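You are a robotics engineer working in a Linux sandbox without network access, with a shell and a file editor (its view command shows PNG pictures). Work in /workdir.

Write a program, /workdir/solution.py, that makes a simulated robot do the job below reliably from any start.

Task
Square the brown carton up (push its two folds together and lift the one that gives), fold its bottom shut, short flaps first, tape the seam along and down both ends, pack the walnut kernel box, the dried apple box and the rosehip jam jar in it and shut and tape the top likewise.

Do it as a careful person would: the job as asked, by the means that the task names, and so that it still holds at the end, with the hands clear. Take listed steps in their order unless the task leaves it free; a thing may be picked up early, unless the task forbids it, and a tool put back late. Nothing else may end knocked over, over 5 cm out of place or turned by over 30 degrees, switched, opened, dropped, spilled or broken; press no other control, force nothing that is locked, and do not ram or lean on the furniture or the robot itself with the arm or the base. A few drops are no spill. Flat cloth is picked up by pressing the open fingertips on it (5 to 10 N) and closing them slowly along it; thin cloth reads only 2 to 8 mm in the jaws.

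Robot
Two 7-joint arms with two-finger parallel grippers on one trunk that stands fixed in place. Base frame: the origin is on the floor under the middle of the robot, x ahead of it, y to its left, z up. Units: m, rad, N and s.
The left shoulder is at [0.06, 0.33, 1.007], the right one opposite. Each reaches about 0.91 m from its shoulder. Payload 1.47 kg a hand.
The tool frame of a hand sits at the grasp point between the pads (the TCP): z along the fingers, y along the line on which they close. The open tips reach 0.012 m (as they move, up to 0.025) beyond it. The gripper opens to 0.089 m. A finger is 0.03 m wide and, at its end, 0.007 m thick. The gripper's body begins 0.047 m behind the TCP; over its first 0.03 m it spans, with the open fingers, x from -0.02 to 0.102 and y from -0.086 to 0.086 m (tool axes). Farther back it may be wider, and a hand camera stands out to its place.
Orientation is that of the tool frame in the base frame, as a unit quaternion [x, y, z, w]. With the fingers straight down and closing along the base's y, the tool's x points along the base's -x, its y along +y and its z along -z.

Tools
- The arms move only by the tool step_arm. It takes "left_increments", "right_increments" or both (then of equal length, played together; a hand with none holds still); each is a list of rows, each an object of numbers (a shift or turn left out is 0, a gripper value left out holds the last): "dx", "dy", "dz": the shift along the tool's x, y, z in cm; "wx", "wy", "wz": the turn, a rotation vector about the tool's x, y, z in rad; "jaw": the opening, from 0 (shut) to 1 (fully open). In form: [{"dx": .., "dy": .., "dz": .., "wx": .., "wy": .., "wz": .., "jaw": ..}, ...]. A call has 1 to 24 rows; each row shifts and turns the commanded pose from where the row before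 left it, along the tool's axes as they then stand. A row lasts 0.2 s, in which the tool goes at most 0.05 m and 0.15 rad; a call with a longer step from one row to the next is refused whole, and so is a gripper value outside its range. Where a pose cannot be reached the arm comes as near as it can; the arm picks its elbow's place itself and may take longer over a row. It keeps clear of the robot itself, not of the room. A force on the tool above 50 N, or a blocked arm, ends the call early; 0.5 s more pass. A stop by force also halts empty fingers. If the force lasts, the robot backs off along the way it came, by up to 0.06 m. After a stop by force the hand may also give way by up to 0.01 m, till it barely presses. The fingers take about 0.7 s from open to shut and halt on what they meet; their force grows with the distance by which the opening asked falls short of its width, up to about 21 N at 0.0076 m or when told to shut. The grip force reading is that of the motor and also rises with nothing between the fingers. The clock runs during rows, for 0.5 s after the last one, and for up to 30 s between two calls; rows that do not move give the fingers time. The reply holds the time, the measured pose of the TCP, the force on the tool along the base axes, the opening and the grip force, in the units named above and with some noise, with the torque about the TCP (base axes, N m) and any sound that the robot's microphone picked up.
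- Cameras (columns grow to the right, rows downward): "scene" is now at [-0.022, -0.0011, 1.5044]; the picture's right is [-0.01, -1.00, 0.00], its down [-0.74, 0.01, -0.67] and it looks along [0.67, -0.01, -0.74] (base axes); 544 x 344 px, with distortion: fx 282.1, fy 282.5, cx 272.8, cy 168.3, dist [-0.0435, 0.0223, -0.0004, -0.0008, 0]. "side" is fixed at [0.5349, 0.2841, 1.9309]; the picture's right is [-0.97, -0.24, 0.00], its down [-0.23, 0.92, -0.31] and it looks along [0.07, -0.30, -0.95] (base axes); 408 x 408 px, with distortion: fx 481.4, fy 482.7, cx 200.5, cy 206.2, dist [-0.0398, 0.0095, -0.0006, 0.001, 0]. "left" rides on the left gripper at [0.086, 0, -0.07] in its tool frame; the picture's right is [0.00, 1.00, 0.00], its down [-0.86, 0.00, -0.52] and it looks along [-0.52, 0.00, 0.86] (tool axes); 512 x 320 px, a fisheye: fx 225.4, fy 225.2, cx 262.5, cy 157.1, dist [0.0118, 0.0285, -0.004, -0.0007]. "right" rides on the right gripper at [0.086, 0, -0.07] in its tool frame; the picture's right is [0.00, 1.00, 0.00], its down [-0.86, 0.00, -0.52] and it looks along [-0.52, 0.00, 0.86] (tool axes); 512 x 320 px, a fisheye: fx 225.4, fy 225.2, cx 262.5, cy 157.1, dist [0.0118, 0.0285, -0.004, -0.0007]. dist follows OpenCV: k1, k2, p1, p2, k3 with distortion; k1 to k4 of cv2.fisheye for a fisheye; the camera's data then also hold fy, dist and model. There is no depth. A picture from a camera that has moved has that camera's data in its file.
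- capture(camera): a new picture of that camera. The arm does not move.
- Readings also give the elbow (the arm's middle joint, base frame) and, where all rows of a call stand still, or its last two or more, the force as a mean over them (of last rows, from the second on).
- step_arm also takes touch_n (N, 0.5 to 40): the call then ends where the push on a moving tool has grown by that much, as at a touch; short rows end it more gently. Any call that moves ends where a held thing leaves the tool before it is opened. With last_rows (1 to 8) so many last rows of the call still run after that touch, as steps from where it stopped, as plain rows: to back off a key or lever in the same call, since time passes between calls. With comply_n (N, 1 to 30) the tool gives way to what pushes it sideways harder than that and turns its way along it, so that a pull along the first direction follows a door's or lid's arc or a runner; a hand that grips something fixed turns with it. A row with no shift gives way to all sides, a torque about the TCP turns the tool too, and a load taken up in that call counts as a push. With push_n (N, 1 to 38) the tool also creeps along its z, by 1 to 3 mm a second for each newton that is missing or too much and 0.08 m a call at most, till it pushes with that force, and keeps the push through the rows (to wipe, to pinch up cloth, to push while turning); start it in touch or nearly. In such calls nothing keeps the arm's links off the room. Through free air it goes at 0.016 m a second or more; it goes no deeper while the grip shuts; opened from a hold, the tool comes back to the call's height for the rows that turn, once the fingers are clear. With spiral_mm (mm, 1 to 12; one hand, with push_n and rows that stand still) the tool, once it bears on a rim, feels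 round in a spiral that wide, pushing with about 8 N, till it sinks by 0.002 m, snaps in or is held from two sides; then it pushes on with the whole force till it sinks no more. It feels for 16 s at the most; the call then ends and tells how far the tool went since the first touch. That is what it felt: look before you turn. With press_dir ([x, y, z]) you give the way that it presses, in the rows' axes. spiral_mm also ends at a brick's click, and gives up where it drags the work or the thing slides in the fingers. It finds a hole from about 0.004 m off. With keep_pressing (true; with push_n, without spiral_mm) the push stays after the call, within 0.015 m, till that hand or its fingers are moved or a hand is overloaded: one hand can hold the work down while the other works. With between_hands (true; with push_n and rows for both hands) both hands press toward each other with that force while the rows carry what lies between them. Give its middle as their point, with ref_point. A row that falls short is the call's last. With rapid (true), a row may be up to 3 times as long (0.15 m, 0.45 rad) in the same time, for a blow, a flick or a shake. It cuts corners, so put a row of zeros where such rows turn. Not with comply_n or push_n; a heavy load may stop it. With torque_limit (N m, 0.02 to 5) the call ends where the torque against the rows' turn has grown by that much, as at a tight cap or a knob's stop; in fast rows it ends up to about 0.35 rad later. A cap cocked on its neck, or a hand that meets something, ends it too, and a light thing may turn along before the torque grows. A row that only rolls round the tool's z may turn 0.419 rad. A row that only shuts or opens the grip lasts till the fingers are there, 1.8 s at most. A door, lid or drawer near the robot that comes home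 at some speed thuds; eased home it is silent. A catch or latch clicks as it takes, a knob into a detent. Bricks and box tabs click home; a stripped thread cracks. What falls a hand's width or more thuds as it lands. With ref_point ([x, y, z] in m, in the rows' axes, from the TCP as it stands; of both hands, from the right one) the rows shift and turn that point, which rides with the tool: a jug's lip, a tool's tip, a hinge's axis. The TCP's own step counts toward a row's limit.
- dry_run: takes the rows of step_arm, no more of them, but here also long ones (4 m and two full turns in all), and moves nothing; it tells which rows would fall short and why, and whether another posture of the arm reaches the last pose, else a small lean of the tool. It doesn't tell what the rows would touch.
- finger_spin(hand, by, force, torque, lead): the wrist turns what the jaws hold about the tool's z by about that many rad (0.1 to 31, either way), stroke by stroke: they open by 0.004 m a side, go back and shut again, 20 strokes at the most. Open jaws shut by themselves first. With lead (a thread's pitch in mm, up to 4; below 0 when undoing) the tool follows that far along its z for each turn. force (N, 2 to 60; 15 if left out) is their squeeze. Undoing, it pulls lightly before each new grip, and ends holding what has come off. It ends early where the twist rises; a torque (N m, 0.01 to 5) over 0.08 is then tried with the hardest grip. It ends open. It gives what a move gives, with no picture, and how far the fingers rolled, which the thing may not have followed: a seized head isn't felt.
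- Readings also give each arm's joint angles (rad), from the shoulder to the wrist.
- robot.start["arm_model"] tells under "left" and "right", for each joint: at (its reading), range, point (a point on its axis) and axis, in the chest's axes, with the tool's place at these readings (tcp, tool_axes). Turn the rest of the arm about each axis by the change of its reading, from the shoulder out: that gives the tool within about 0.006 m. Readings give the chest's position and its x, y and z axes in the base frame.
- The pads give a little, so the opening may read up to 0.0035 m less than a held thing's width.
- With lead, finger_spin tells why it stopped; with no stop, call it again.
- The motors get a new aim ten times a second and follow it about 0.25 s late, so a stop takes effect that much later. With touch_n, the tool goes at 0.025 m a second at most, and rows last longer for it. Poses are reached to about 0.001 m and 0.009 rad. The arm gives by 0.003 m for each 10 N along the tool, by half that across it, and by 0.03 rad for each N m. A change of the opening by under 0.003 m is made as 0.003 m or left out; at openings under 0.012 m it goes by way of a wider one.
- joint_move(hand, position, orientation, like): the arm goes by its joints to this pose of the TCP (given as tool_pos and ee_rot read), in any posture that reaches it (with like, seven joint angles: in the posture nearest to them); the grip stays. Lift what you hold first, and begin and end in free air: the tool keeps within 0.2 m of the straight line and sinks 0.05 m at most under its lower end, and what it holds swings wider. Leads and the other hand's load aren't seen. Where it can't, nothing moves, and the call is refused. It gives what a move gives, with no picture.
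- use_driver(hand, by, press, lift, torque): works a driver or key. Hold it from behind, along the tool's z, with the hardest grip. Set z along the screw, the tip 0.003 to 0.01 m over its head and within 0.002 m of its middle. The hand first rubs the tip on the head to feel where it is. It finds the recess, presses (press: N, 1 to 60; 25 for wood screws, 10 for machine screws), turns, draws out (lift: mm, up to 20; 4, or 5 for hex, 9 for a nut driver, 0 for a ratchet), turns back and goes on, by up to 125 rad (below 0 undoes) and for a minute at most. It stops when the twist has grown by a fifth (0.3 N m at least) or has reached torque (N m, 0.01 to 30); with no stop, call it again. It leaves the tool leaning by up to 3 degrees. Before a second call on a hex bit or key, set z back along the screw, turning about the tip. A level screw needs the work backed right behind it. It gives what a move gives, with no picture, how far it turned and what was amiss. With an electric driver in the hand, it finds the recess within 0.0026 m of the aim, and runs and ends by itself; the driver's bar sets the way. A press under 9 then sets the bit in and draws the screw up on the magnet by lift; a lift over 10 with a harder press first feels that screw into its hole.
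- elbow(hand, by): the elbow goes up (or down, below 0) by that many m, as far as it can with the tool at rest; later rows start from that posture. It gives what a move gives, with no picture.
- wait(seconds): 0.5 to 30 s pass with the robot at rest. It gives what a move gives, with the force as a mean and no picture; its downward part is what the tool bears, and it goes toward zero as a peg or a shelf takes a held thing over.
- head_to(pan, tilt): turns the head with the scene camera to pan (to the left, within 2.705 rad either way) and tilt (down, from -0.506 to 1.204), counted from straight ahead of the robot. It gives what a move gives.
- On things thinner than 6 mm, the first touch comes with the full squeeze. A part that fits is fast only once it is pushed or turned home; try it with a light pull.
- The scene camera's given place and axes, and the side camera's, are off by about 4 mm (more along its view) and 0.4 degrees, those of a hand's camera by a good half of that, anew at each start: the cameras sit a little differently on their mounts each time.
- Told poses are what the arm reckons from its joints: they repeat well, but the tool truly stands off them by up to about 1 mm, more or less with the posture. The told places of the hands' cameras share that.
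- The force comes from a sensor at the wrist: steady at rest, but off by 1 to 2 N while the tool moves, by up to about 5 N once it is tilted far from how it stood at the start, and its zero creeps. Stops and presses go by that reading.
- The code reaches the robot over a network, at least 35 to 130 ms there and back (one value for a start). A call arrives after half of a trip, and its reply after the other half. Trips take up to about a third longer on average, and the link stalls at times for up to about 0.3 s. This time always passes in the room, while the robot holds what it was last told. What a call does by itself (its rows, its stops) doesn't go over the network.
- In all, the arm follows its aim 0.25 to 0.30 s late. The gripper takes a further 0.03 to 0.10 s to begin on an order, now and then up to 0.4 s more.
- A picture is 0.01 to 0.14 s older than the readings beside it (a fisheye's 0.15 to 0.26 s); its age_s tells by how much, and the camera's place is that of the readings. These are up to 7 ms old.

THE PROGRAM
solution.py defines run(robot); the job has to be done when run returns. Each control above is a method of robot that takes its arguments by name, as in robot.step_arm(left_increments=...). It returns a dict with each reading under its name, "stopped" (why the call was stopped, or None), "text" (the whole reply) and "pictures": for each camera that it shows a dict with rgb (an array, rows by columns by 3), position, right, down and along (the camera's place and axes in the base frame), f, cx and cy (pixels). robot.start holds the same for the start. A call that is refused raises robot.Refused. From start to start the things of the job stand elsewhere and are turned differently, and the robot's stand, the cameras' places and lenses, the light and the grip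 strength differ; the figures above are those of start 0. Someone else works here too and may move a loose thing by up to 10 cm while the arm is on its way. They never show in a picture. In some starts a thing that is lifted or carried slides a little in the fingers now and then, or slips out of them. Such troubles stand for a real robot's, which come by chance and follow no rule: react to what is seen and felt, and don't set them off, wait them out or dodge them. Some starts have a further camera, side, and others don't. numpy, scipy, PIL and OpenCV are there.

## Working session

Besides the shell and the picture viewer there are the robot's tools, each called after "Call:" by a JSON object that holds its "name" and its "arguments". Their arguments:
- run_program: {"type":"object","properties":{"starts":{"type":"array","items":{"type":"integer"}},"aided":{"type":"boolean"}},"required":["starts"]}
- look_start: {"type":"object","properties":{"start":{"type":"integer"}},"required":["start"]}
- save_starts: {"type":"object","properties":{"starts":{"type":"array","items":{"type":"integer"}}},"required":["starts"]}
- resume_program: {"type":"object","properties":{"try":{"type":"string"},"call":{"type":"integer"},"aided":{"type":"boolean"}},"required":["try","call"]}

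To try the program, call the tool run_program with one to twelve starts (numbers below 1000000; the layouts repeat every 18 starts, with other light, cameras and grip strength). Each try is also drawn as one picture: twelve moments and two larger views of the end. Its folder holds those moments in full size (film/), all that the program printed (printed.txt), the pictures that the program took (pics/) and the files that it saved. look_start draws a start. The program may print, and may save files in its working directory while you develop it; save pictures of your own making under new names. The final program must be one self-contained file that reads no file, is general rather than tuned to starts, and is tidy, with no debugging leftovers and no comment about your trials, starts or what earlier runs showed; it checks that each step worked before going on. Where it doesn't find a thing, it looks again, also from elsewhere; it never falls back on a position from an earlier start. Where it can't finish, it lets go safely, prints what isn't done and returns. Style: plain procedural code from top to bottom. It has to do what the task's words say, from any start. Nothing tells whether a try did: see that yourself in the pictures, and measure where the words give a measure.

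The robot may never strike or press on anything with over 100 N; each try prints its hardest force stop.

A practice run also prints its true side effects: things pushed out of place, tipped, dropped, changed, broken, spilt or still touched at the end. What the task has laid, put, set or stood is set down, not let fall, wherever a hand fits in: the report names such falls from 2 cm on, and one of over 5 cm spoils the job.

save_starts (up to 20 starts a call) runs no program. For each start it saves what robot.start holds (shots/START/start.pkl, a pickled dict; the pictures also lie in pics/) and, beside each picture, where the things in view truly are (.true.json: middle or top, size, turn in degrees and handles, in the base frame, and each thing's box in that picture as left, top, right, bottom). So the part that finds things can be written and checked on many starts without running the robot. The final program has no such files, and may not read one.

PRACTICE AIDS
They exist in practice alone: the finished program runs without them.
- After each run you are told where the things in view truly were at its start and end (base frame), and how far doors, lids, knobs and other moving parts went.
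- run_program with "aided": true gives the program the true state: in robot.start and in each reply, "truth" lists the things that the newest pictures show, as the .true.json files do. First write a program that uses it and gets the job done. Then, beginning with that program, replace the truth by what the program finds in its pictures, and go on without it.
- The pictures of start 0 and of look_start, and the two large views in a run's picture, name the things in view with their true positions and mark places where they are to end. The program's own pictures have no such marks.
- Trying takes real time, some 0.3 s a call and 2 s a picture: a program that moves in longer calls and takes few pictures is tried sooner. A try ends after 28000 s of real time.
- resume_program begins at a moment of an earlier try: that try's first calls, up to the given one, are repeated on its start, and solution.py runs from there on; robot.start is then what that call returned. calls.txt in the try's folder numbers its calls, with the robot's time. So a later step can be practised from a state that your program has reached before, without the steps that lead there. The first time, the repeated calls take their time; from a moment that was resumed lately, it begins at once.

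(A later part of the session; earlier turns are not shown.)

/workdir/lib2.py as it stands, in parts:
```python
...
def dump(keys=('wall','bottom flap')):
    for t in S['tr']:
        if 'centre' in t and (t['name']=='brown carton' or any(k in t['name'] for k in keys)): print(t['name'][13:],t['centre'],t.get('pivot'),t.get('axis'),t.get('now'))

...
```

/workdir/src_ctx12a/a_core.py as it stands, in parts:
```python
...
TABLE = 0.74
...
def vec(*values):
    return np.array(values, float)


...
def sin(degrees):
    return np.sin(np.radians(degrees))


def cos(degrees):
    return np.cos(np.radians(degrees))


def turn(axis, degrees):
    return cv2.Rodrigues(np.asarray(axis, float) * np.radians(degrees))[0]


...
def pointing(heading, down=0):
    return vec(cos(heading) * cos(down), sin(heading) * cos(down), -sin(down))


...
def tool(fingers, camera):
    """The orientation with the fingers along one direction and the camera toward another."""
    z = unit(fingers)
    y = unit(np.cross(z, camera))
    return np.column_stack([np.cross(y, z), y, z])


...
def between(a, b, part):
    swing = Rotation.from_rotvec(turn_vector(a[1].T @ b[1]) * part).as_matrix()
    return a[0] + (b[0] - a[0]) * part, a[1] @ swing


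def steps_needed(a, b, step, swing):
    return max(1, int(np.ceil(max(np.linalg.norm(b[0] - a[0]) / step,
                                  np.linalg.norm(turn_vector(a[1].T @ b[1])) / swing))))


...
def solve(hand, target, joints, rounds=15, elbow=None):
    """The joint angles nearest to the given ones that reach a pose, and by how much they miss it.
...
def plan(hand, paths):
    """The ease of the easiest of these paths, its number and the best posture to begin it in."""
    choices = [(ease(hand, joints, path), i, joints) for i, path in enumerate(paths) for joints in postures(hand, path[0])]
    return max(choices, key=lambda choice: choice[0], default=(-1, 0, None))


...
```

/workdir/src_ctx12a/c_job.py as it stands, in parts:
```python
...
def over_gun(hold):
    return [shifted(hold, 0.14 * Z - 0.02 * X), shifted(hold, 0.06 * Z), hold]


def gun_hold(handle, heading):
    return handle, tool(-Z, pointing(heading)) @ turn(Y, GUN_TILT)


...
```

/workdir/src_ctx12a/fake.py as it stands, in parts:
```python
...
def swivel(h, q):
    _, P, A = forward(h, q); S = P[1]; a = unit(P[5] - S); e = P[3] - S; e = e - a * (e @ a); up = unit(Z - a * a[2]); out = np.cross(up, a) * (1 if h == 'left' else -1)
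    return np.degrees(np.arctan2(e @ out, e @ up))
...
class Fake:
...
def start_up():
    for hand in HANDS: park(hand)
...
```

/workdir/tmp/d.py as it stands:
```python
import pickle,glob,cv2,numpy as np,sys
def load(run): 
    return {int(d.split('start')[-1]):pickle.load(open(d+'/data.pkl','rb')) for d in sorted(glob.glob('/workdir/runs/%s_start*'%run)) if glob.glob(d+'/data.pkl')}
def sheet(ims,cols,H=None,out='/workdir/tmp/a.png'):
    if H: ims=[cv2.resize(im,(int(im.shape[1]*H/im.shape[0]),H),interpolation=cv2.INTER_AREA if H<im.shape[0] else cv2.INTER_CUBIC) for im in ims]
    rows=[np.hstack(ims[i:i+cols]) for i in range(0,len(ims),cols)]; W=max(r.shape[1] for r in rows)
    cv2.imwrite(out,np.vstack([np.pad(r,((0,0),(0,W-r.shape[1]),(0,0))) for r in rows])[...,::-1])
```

```bash
cd /workdir && cat tmp/p.py; ls runs/086_start58/pics | tr '\n' ' '; python3 tmp/p.py 086 58 146 165 300 3
```

```text
import sys; sys.path.insert(0,'/workdir/tmp')
from d import *
# usage: p.py RUN START fromN toN H cols [tag]
D=load(sys.argv[1])[int(sys.argv[2])]; a,b,H,cols=map(int,sys.argv[3:7]); tag=sys.argv[7] if len(sys.argv)>7 else ''
ims=[]
for x in D:
    if a<=x['n']<=b and tag in x['tag']:
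        for c,p in x['pics'].items():
            im=p['rgb'].copy(); cv2.putText(im,'%d %s %s'%(x['n'],c,x['tag'][-34:]),(3,16),0,0.55,(255,255,0),1); ims.append(im)
sheet(ims,cols,H)
000_left.json 000_left.png 000_right.json 000_right.png 000_scene.json 000_scene.png 000_side.json 000_side.png 017_scene.json 017_scene.png 022_right.json 022_right.png 031_left.json 031_left.png 032_right.json 032_right.png 078_left.json 078_left.png 084_left.json 084_left.png 098_left.json 098_left.png 108_left.json 108_left.png 109_right.json 109_right.png 116_left.json 116_left.png 117_right.json 117_right.png 142_left.json 142_left.png 143_right.json 143_right.png 146_right.json 146_right.png 151_right.json 151_right.png 155_right.json 155_right.png 165_right.json 165_right.png 169_scene.json 169_scene.png 172_right.json 172_right.png 175_scene.json 175_scene.png 178_right.json 178_right.png 183_right.json 183_right.png 188_right.json 188_right.png 196_right.json 196_right.png 201_right.json 201_right.png 207_right.json 207_right.png 212_right.json 212_right.png 
```

View /workdir/tmp/a.png

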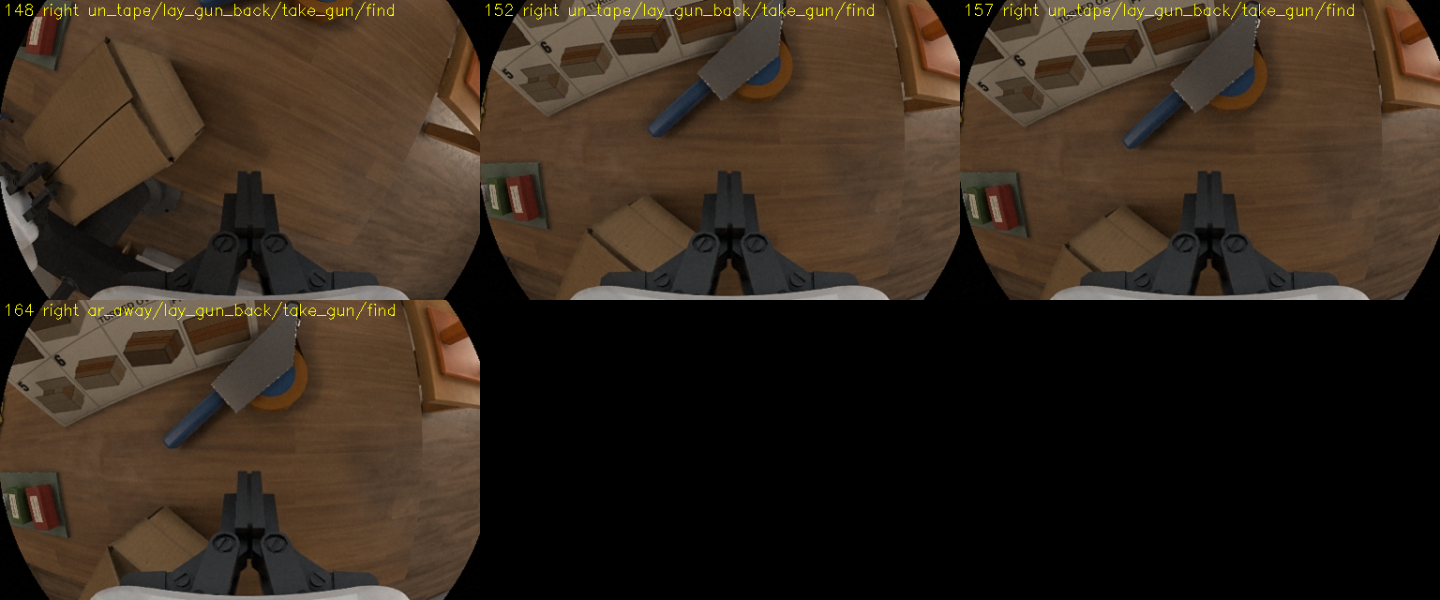

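```bash
cd /workdir && grep -l -i "left the tool\|not in the hand" runs/*/printed.txt | while read f; do grep -H -i "right hand): the held thing left\|not in the hand" $f | sed -E 's/printed.txt//; s/; the commanded.*//; s/runs\///' | cut -c1-170; done | tail -20; grep -h "in hand" runs/086_start6[456]/trace.txt | tr '\n' ';' | cut -c1-1500; python3 tmp/p.py 086 64 118 140 320 3
```

```text
049_start8/:#81 !!  step_arm stopped in row 2 (right hand): the held thing left the tool
049_start8/:<run_path>.GiveUp: the arms were stopped: stopped in row 2 (right hand): the held thing left the tool
057_start8/:#46 !! seat_gun:731 joint_move heard: thud, thud stopped (right hand): the held thing left the tool
057_start8/:#46 GIVEUP the right arm was stopped: stopped (right hand): the held thing left the tool
063_start44/:#100 !! whole_job:1399/shut_flaps:1047/fold_long_flaps:1021 step_arm stopped in row 3 (right hand): the held thing left the tool
070_start47/:#127 !! whole_job:1544/tape:1250/seat_gun:1134 joint_move stopped (right hand): the held thing left the tool
072_start47/:#418 !! e_job:1557/tape:1263/attempt:443/run_tape:1257/seat_gun:1147 joint_move stopped (right hand): the held thing left the tool
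075_start55/:Trying again, because the tape gun is not in the hand.
086_start58/:#130 !! mbda>:1639/tape:1302/attempt:461/run_tape:1294/seat_gun:1173 joint_move stopped (right hand): the held thing left the tool
086_start62/:Trying again, because the tape gun is not in the hand.
#125 in hand [-0.0003 0.0021 0.0036] 10.9 1.3;#131 in hand [0.0099 0.0026 -0.0044] 43.1 1.5;#138 in hand [-0.0015 0.0027 0.0061] 7.6 1.4;#143 in hand [-0.0017 0.0027 0.0063] 7.8 1.5;#150 in hand [-0.0019 0.0011 0.0071] 7.8 1.5;#401 in hand [-0.0003 0.0021 0.0032] 11.1 1.3;#407 in hand [0.0094 0.0030 -0.0060] 42.9 1.5;#414 in hand [-0.0019 0.0025 0.0062] 6.9 1.4;#419 in hand [-0.0015 0.0026 0.0062] 7.2 1.4;#429 in hand [-0.0018 0.0018 0.0056] 7.5 1.5;#126 in hand [0.0001 0.0008 0.0014] 11.2 1.4;#132 in hand [0.0080 0.0009 -0.0056] 37.2 1.6;#139 in hand [-0.0011 0.0011 0.0051] 6.9 1.4;#144 in hand [-0.0017 0.0014 0.0048] 7.4 1.5;#156 in hand [-0.0018 -0.0011 0.0056] 6.9 1.4;#403 in hand [-0.0004 0.0003 0.0024] 10.4 1.4;#409 in hand [0.0075 0.0009 -0.0048] 35.4 1.6;#416 in hand [-0.0018 0.0013 0.0055] 6.2 1.3;#421 in hand [-0.0017 0.0011 0.0058] 6.2 1.5;#432 in hand [-0.0015 0.0000 0.0052] 6.8 1.4;#143 in hand [0.0007 0.0020 -0.0010] 11.8 1.4;#149 in hand [0.0086 0.0026 -0.0084] 41.4 1.7;#156 in hand [-0.0009 0.0026 0.0040] 7.1 1.279;#161 in hand [-0.0008 0.0026 0.0037] 7.4 1.5;#169 in hand [-0.0010 0.0015 0.0034] 7.8 1.5;#443 in hand [0.0002 0.0019 -0.0013] 12.1 1.4;#449 in hand [0.0086 0.0025 -0.0071] 41.5 1.6;#456 in hand [-0.0007 0.0025 0.0029] 9.1 1.280;#461 in hand [-0.0005 0.0029 0.0033] 9.1 1.4;#471 in hand [-0.0009 0.0016 0.0039] 9.0 1.5;
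```

View /workdir/tmp/a.png

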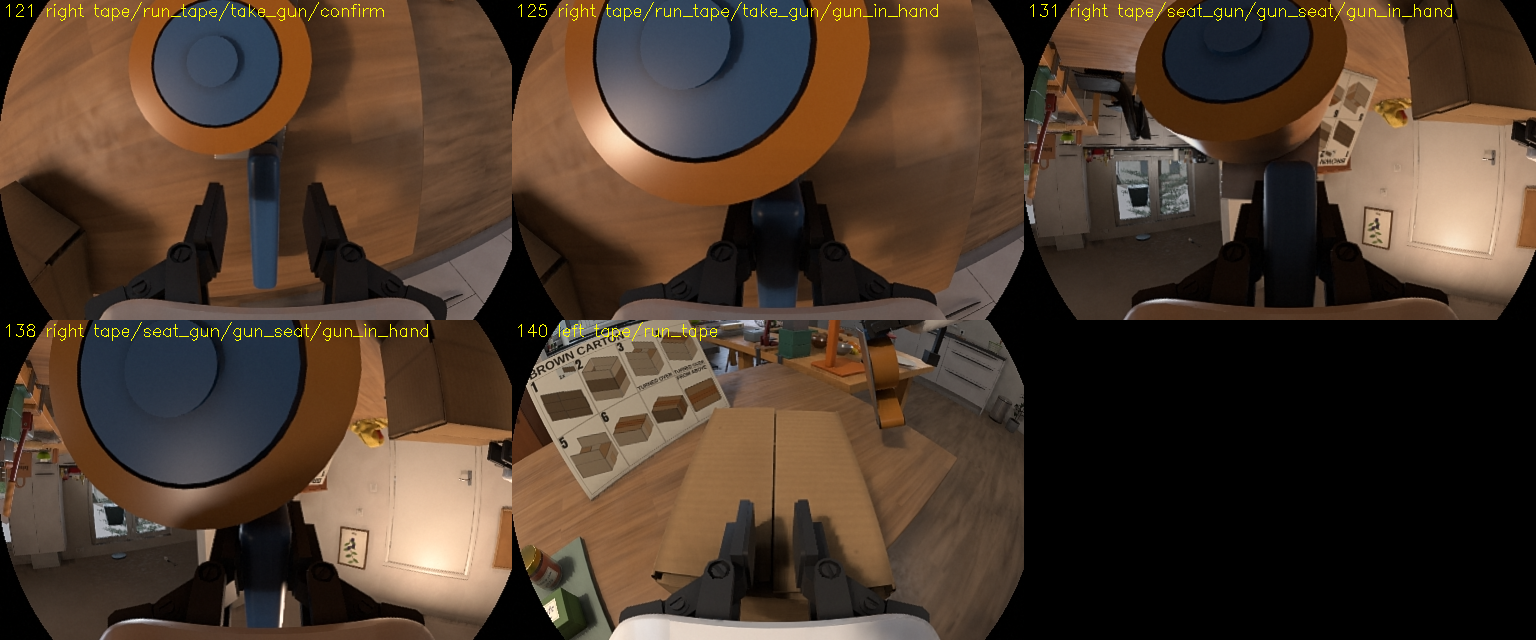

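```bash
cd /workdir && cat tmp/f10.py | head -30; sed -n 1,30p src/fake.py; python3 - <<'E'
import json,glob,numpy as np
for s in range(18):
    for f in sorted(glob.glob('shots/%d/pics/*scene*.true.json'%s))[:1]:
        T=json.load(open(f)); T=T if isinstance(T,list) else T.get('things',T)
        for t in T:
            if 'gun' in t['name']:
                if s==0: print(t)
                a=np.radians(t['yaw']); u=np.array([np.cos(a),np.sin(a),0]); v=np.array([-u[1],u[0],0])
                print(s,np.round(np.array(t['centre'])-0.045*u-0.019*v,3)[:2],round(t['yaw']),end='; ')
E
sh tr.sh 086_start64 126 150 q | sed -E 's/\|[^|]*\|/|/' | cut -c1-150
```

```text
exec(open('src/fake.py').read())
R=Fake(8); start_up()
def track(q,path):
    Q=[]
    for last,target in zip(path[:1]+path,path):
        n=steps_needed(last,target,0.02,0.1)
        for i in range(n):
            q,m=solve('right',between(last,target,(i+1)/n),q); Q.append(np.r_[q,swivel('right',q),m])
    return np.array(Q)
end,face,tail=0.102,0.002,-0.062
def post(pose,elbow):
    reach = backed(pose, 0.29)[0] - arms['right']['points'][1]; inward=np.radians(heading_of(reach))
    return solve('right', pose, vec(inward - 0.6, 0.6, 0.8, 1.7, -0.5, 1, 0), 60, elbow)[0]
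for H in (BOTTOM_UP,UPRIGHT):
 for first,last in ((114,41),(128,25),(128,15)):
  places=[(-end-0.08,tail+0.02,0,104,0),(-end-.02,tail,0,first,0),(-end,face,90,80,0),(0,face,90,90,0),(end,face,90,55,0),(end,-.012,180,last,0),(end,tail,180,last,0)]
  for elbow in (25,42,60):
   for d in (0,0.03):
    top=SPOT+H*Z+d*pointing(20); h=54
    q=post(rolling(top,h,ROLLER,12,*places[0]),elbow)
    Q=track(q,[rolling(top,h,ROLLER,12,*p) for p in places]); P=forward('right',Q[-1,:7])[1]
    print('%.3f %d %d e%d d%.2f'%(H,first,last,elbow,d),'q4 %.2f..%.2f'%(Q[:,3].min(),Q[:,3].max()),'end',np.round(Q[-1,:7],1),'sw %.0f..%.0f'%(Q[:,7].min(),Q[:,7].max()),'wrist',np.round(P[5],2),'elb',np.round(P[3],2),'MISS' if Q[:,8].max()>1e-3 else '')
import re, pickle, sys, json, traceback
src = open('/workdir/src/a_core.py').read()
job = open('/workdir/src/c_job.py').read()
job = re.sub(r'raise GiveUp\(.*\)', 'pass', job).replace('for _ in range(6):', 'for _ in ():')
exec(compile(src, 'core', 'exec')); exec(open('/workdir/src/b_see.py').read()); exec(compile(job, 'job', 'exec'))
np.set_printoptions(precision=3, suppress=True, linewidth=200)
def note(*a):
    if a[0] == 'enter' and (a[3] < 0.3 or VERB): print('  enter', a[1], a[2], '%.2f' % a[3], np.round(a[4], 1))
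VERB = False; link["verbose"] = True
def hand_sph(w, gun=False):
    t = tip_reach(w); s = []
    for g in (1, -1):
        for x in (0.008, -0.008):
            for z in (t - 0.006, t - 0.022, t - 0.038): s.append((x, g * (w / 2 + 0.002), z, 0.007))
        s += [(0, g * (0.024 + 0.42 * w), -0.035, 0.015), (0, g * (0.037 + 0.4 * w), -0.06, 0.014), (0, g * 0.022, -0.075, 0.03), (0, g * 0.018, -0.115, 0.035)]
    s += [(0, 0, z, 0.043) for z in (-0.15, -0.19, -0.24, -0.29)] + [(-0.04, 0, -0.098, 0.02), (0.092, 0, -0.078, 0.02), (0.06, 0, -0.1, 0.012)]
    n0 = len(s)
    if gun: s += [(-x, 0, 0, 0.018) for x in (0, 0.03, 0.06, 0.085)] + [(0.092 + 0.028 * np.cos(a), -0.026 + 0.028 * np.sin(a), 0.003, 0.03) for a in np.arange(6) * 1.047] + [(x, 0.025, z, 0.014) for x in (0.15, 0.175) for z in (-0.014, 0.02)]
    s = np.array(s); s[n0:, :3] = s[n0:, :3] @ turn(Y, GUN_TILT)
    return s
def arm_sph(h, q, w, gun):
    (p, R), P, A = forward(h, q); s = hand_sph(w, gun); o = [np.c_[p + s[:, :3] @ R.T, s[:, 3]]]
    knee = P[5] + A[4] * ((P[3] - P[5]) @ A[4]) * 0.65
    for a, b, r in ((P[6], P[5], 0.05), (P[5], knee, 0.048), (knee, P[3], 0.055), (P[3], P[2] * 0.7 + P[1] * 0.3, 0.06), (P[2] * 0.7 + P[1] * 0.3, P[1], 0.062)):
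        o.append([[*(a + (b - a) * k), r] for k in np.linspace(0, 1, 5)])
    return np.vstack(o), P[3]
def gap(a, b): return (np.linalg.norm(a[:, None, :3] - b[None, :, :3], axis=2) - a[:, None, 3] - b[None, :, 3]).min()
def swivel(h, q):
    _, P, A = forward(h, q); S = P[1]; a = unit(P[5] - S); e = P[3] - S; e = e - a * (e @ a); up = unit(Z - a * a[2]); out = np.cross(up, a) * (1 if h == 'left' else -1)
    return np.degrees(np.arctan2(e @ out, e @ up))
6 [ 0.654 -0.519] 4; 8 [ 0.694 -0.662] 18; 12 [ 0.642 -0.529] -6; 17 [ 0.664 -0.574] 18; 126 run_tape:1293/take_gun:1138 | [.656 -.563 .913] F[-.8 .1 -4.7] w0.0221 q[-1.2 .8 1.1 1.6 -.8 1.0 .3]
127 run_tape:1294/seat_gun:1173 | [.675 -.524 .963] F[-1.1 .1 -3.7] w0.0221 q[-1.2 .7 1.1 1.6 -.4 .9 .7]
128 run_tape:1294/seat_gun:1173 | [.698 -.5 .993] F[-1.2 .2 -2.9] w0.0221 q[-1.2 .7 1.1 1.6 .0 .9 1.2]
129 run_tape:1294/seat_gun:1173 | [.722 -.506 1.001] F[-1.3 .0 -2.5] w0.0221 q[-1.2 .8 1.1 1.6 .4 .8 1.6]
130 look:1690/look:547 | [.722 -.506 1.0] F[-1.1 .1 -2.5] w0.0221 q[-1.2 .8 1.1 1.6 .4 .8 1.6]
#131 in hand [.0099 .0026 -.0044] 43.1 1.5
132 run_tape:1294/seat_gun:1181 | [.741 -.487 .954] F[-.8 .1 -3.5] w0.0221 q[-.6 .8 .6 1.1 -.1 1.1 2.1]
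133 run_tape:1294/seat_gun:1182 | [.741 -.487 .93] F[-.5 -.1 -2.6] w0.0221 q[-.6 .8 .6 1.2 -.1 1.1 2.1]
134 run_tape:1294/seat_gun:1182 | [.741 -.487 .93] F[-.8 .1 -3.1] w0.0221 q[-.6 .8 .6 1.2 -.1 1.1 2.1]
135 run_tape:1294/seat_gun:1185 | [.741 -.487 .929] F[-.9 .0 1.4] w0.0221 q[-1.1 .9 1.0 1.5 .4 .7 1.6]
#135 seat [-.900 .0000 1.4]
136 run_tape:1294/seat_gun:1187 | [.722 -.505 1.0] F[-.8 .6 -2.5] w0.0221 q[-1.3 .8 1.1 1.6 .4 .8 1.6]
137 look:1690/look:547 | [.722 -.505 1.0] F[-1.1 .2 -2.3] w0.0221 q[-1.3 .8 1.1 1.6 .4 .8 1.6]
#138 in hand [-.0015 .0027 .0061] 7.6 1.4
139 look:1690/look:547 | [.722 -.505 1.0] F[-1.3 .2 -2.3] w0.0221 q[-1.3 .8 1.1 1.6 .4 .8 1.6]
#140 see tape/run_tape carton (.612 -.201 53) q0.41 moved 3 err 2 0 -.2 bb=90 bt=3 fb=90 lb=90 lw=87 rb=90
141 run_tape:1296/tape_seam:1237 | [.818 -.36 1.042] F[-.1 .1 -.9] w0.0221 q[-.8 1.0 .9 1.2 .8 .9 1.6]
142 look:1690/look:547 | [.818 -.361 1.042] F[.0 .0 -.8] w0.0221 q[-.8 1.0 .9 1.2 .8 .9 1.6]
#143 in hand [-.0017 .0027 .0063] 7.8 1.5
144 run_tape:1296/tape_seam:1239 | [.8 -.35 1.005] F[-.2 .3 -.8] w0.0221 q[-.8 1.0 .9 1.3 .9 .9 1.6]
145 run_tape:1296/tape_seam:1240 | [.8 -.35 1.005] F[-.2 .3 -.7] w0.0221 q[-.8 1.0 .9 1.3 .9 .9 1.6]
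146 tape_seam:1244/bear:1228 | [.778 -.337 1.01] F[4.2 -3.4 -.2] w0.0224 q[-.9 .9 1.0 1.5 1.0 .8 1.5]
#146 bear [-.102 -.0570 0 114 5.5] [4.4 -3.7 .500] .0224
#147 heard: rip
147 tape_seam:1244/bear:1228 | [.778 -.337 1.029] F[3.5 -3.1 -1.4] w0.0224 q[-.9 .9 1.0 1.5 1.0 .8 1.6]
#147 bear [-.102 -.0360 0 114 5.5] [3.7 -3.4 -.700] .0224
#148 heard: rip
148 tape_seam:1244/bear:1228 | [.778 -.337 1.051] F[3.7 -3.1 -1.2] w0.0224 q[-.9 .8 1.0 1.5 1.0 .8 1.6]
#148 bear [-.102 -.0150 0 114 5.5] [3.9 -3.4 -.500] .0224
149 look:1690/look:547 | [.778 -.337 1.051] F[3.8 -2.9 -1.0] w0.0224 q[-.9 .8 1.0 1.5 1.0 .8 1.6]
#150 in hand [-.0019 .0011 .0071] 7.8 1.5
```

```bash
cd /workdir && ls shots/6/pics; python3 - <<'E'
import pickle,glob,numpy as np
H={}
for f in sorted(glob.glob('runs/0[6-8]*/data.pkl')):
    s=int(f.split('start')[1].split('/')[0])
    try: D=pickle.load(open(f,'rb'))
    except Exception: continue
    for x in D:
        g=x['truth'].get('blue tape gun')
        if g and 'survey' in x['tag']:
            a=np.radians(g['yaw']); u=np.array([np.cos(a),np.sin(a),0]); v=np.array([-u[1],u[0],0])
            H[s%18]=(np.round(np.array(g['centre'])-0.045*u-0.019*v,3),round(g['yaw'])); G=g; break
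print(G)
for k in sorted(H): print(k,H[k][0][:2],H[k][1],end='; ')
pickle.dump(H,open('tmp/homes.pkl','wb'))
E
sed -n 30,124p src/fake.py | grep -n "^def \|^class \|    def "
```

```text
000_left.json
000_left.png
000_left.true.json
000_right.json
000_right.png
000_right.true.json
000_scene.json
000_scene.png
000_scene.true.json
000_side.json
000_side.png
000_side.true.json
{'name': 'blue tape gun', 'centre': [0.689, -0.515, 0.769], 'size': [0.307, 0.125, 0.058], 'yaw': -6.0, 'tilt': 0, 'foot_top_z': [0.74, 0.798], 'handles': [[0.594, -0.522, 0.769]]}
0 [ 0.674 -0.529] 0; 1 [ 0.646 -0.605] 7; 2 [ 0.674 -0.479] 0; 3 [ 0.685 -0.578] 18; 4 [ 0.677 -0.539] 2; 5 [ 0.674 -0.479] 0; 6 [ 0.654 -0.52 ] 4; 7 [ 0.644 -0.56 ] -4; 8 [ 0.694 -0.662] 18; 9 [ 0.686 -0.559] -9; 10 [ 0.678 -0.563] -13; 11 [ 0.659 -0.488] -10; 12 [ 0.642 -0.529] -6; 13 [ 0.692 -0.555] -16; 14 [ 0.674 -0.529] 0; 15 [ 0.66  -0.554] 20; 16 [ 0.651 -0.611] -14; 17 [ 0.664 -0.575] 18; 2:def posture(h, pose, phi, seed):
10:class Fake:
12:    def __init__(s, n=0):
17:    def reply(s):
23:    def rate(s, hs, miss, free=False):
32:    def step_arm(s, left_increments=None, right_increments=None, **k):
44:    def joint_move(s, hand, position, orientation, like):
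49:    def elbow(s, hand, by):
57:    def head_to(s, **k): return s.reply()
58:    def show(s, only=None, bad=False, tag=''):
68:def feel(hand, by, force=2.0):
70:def take(hand,*a): laden[hand]=a[0]; link['robot'].w[hand]=a[1]+0.003
71:def gun_in_hand(): return vec(12,0)
72:def state(): pass
73:def press(*a, **k): return True
74:def start_up():
76:def layout(n):
90:def look(*a): return []
91:def sight(*a): return True
92:def quiet(*a, **k): pass
94:def blob(c, h, hx, hy, z0, z1):
```

```bash
cd /workdir && cat > tmp/f12.py <<'E'
exec(open('src/fake.py').read())
R=Fake(8); start_up()
H=pickle.load(open('tmp/homes.pkl','rb'))
TOE=vec(0.198,0.03,0.032)
def tipped(middle, heading, pitch,tilt=12):
    rotation = tool(-Z, pointing(heading)) @ turn(Y, -pitch)
    return np.r_[(middle - 0.045 * cos(pitch) * pointing(heading))[:2], TABLE - rotation[2] @ TOE], rotation@turn(Y,tilt)
def track(q,path):
    Q=[]
    for last,target in zip(path[:1]+path,path):
        n=steps_needed(last,target,0.02,0.1)
        for i in range(n):
            q,m=solve('right',between(last,target,(i+1)/n),q)
        Q.append(np.r_[q,swivel('right',q),m])
    return np.array(Q)
for S in ((0.69,-0.54),(0.67,-0.53),(0.66,-0.52)):
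 S=vec(*S,TABLE)
 for prof in (((-30,2),(-60,5),(-90,10),(-115,20),(-130,35),(-135,50),(-135,62)),((-30,2),(-60,5),(-90,14),(-115,26),(-135,40),(-145,52),(-145,62))):
  out=[]
  for k in (2,8,13,15,16):
    g,h=H[k]; hold=gun_hold(vec(*g[:2],0.772),h)
    path=over_gun(hold)+[tipped(S,*p) for p in prof]
    sc,i,q=plan('right',[path]); out.append(sc)
  print(S[:2],prof[2],np.round(out,2))
  if q is not None and S[0]==0.67: print(np.round(track(q,path),1))
E
python3 tmp/f12.py
```

```text
[ 0.69 -0.54] (-90, 10) [0.8  0.66 0.8  0.81 0.8 ]
[ 0.69 -0.54] (-90, 14) [0.75 0.66 0.75 0.77 0.75]
[ 0.67 -0.53] (-90, 10) [0.92 0.66 0.92 0.86 0.92]
[[-1.3  0.8  1.1  1.6 -0.8  1.   0.2 42.   0. ]
 [-1.2  0.9  1.   1.6 -0.9  0.9  0.3 43.   0. ]
 [-1.2  1.   0.9  1.6 -1.   0.8  0.3 42.9  0. ]
 [-1.1  0.8  0.9  1.8 -1.   0.8  0.8 36.1  0. ]
 [-0.9  0.8  0.8  1.7 -0.9  0.9  1.3 33.4  0. ]
 [-0.8  0.9  0.8  1.5 -0.7  1.1  1.7 32.9  0. ]
 [-0.8  0.9  0.8  1.4 -0.5  1.1  2.  34.1  0. ]
 [-1.   0.8  0.9  1.5 -0.3  0.9  2.1 36.8  0. ]
 [-1.2  0.9  1.1  1.6 -0.2  0.7  2.  42.8  0. ]
 [-1.4  1.   1.2  1.7 -0.1  0.7  1.9 51.4  0. ]]
[ 0.67 -0.53] (-90, 14) [0.71 0.65 0.72 0.74 0.72]
[[-1.1  0.6  0.8  1.6 -0.5  0.9  0.1 25.   0. ]
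 [-1.   0.8  0.7  1.6 -0.6  0.8  0.1 26.7  0. ]
 [-1.   0.9  0.6  1.6 -0.7  0.7  0.2 26.7  0. ]
 [-0.8  0.7  0.6  1.8 -0.7  0.6  0.7 19.8  0. ]
 [-0.6  0.7  0.5  1.7 -0.5  0.8  1.2 17.1  0. ]
 [-0.6  0.8  0.5  1.5 -0.3  1.   1.5 17.8  0. ]
 [-0.7  0.8  0.5  1.4 -0.1  1.   1.7 18.7  0. ]
 [-0.8  0.7  0.6  1.6  0.2  0.8  1.9 19.2  0. ]
 [-1.   0.6  0.7  1.7  0.4  0.6  1.8 21.4  0. ]
 [-1.2  0.6  0.9  1.8  0.6  0.6  1.6 26.9  0. ]]
[ 0.66 -0.52] (-90, 10) [0.89 0.65 0.89 0.85 0.89]
[ 0.66 -0.52] (-90, 14) [0.7  0.65 0.71 0.72 0.71]
```

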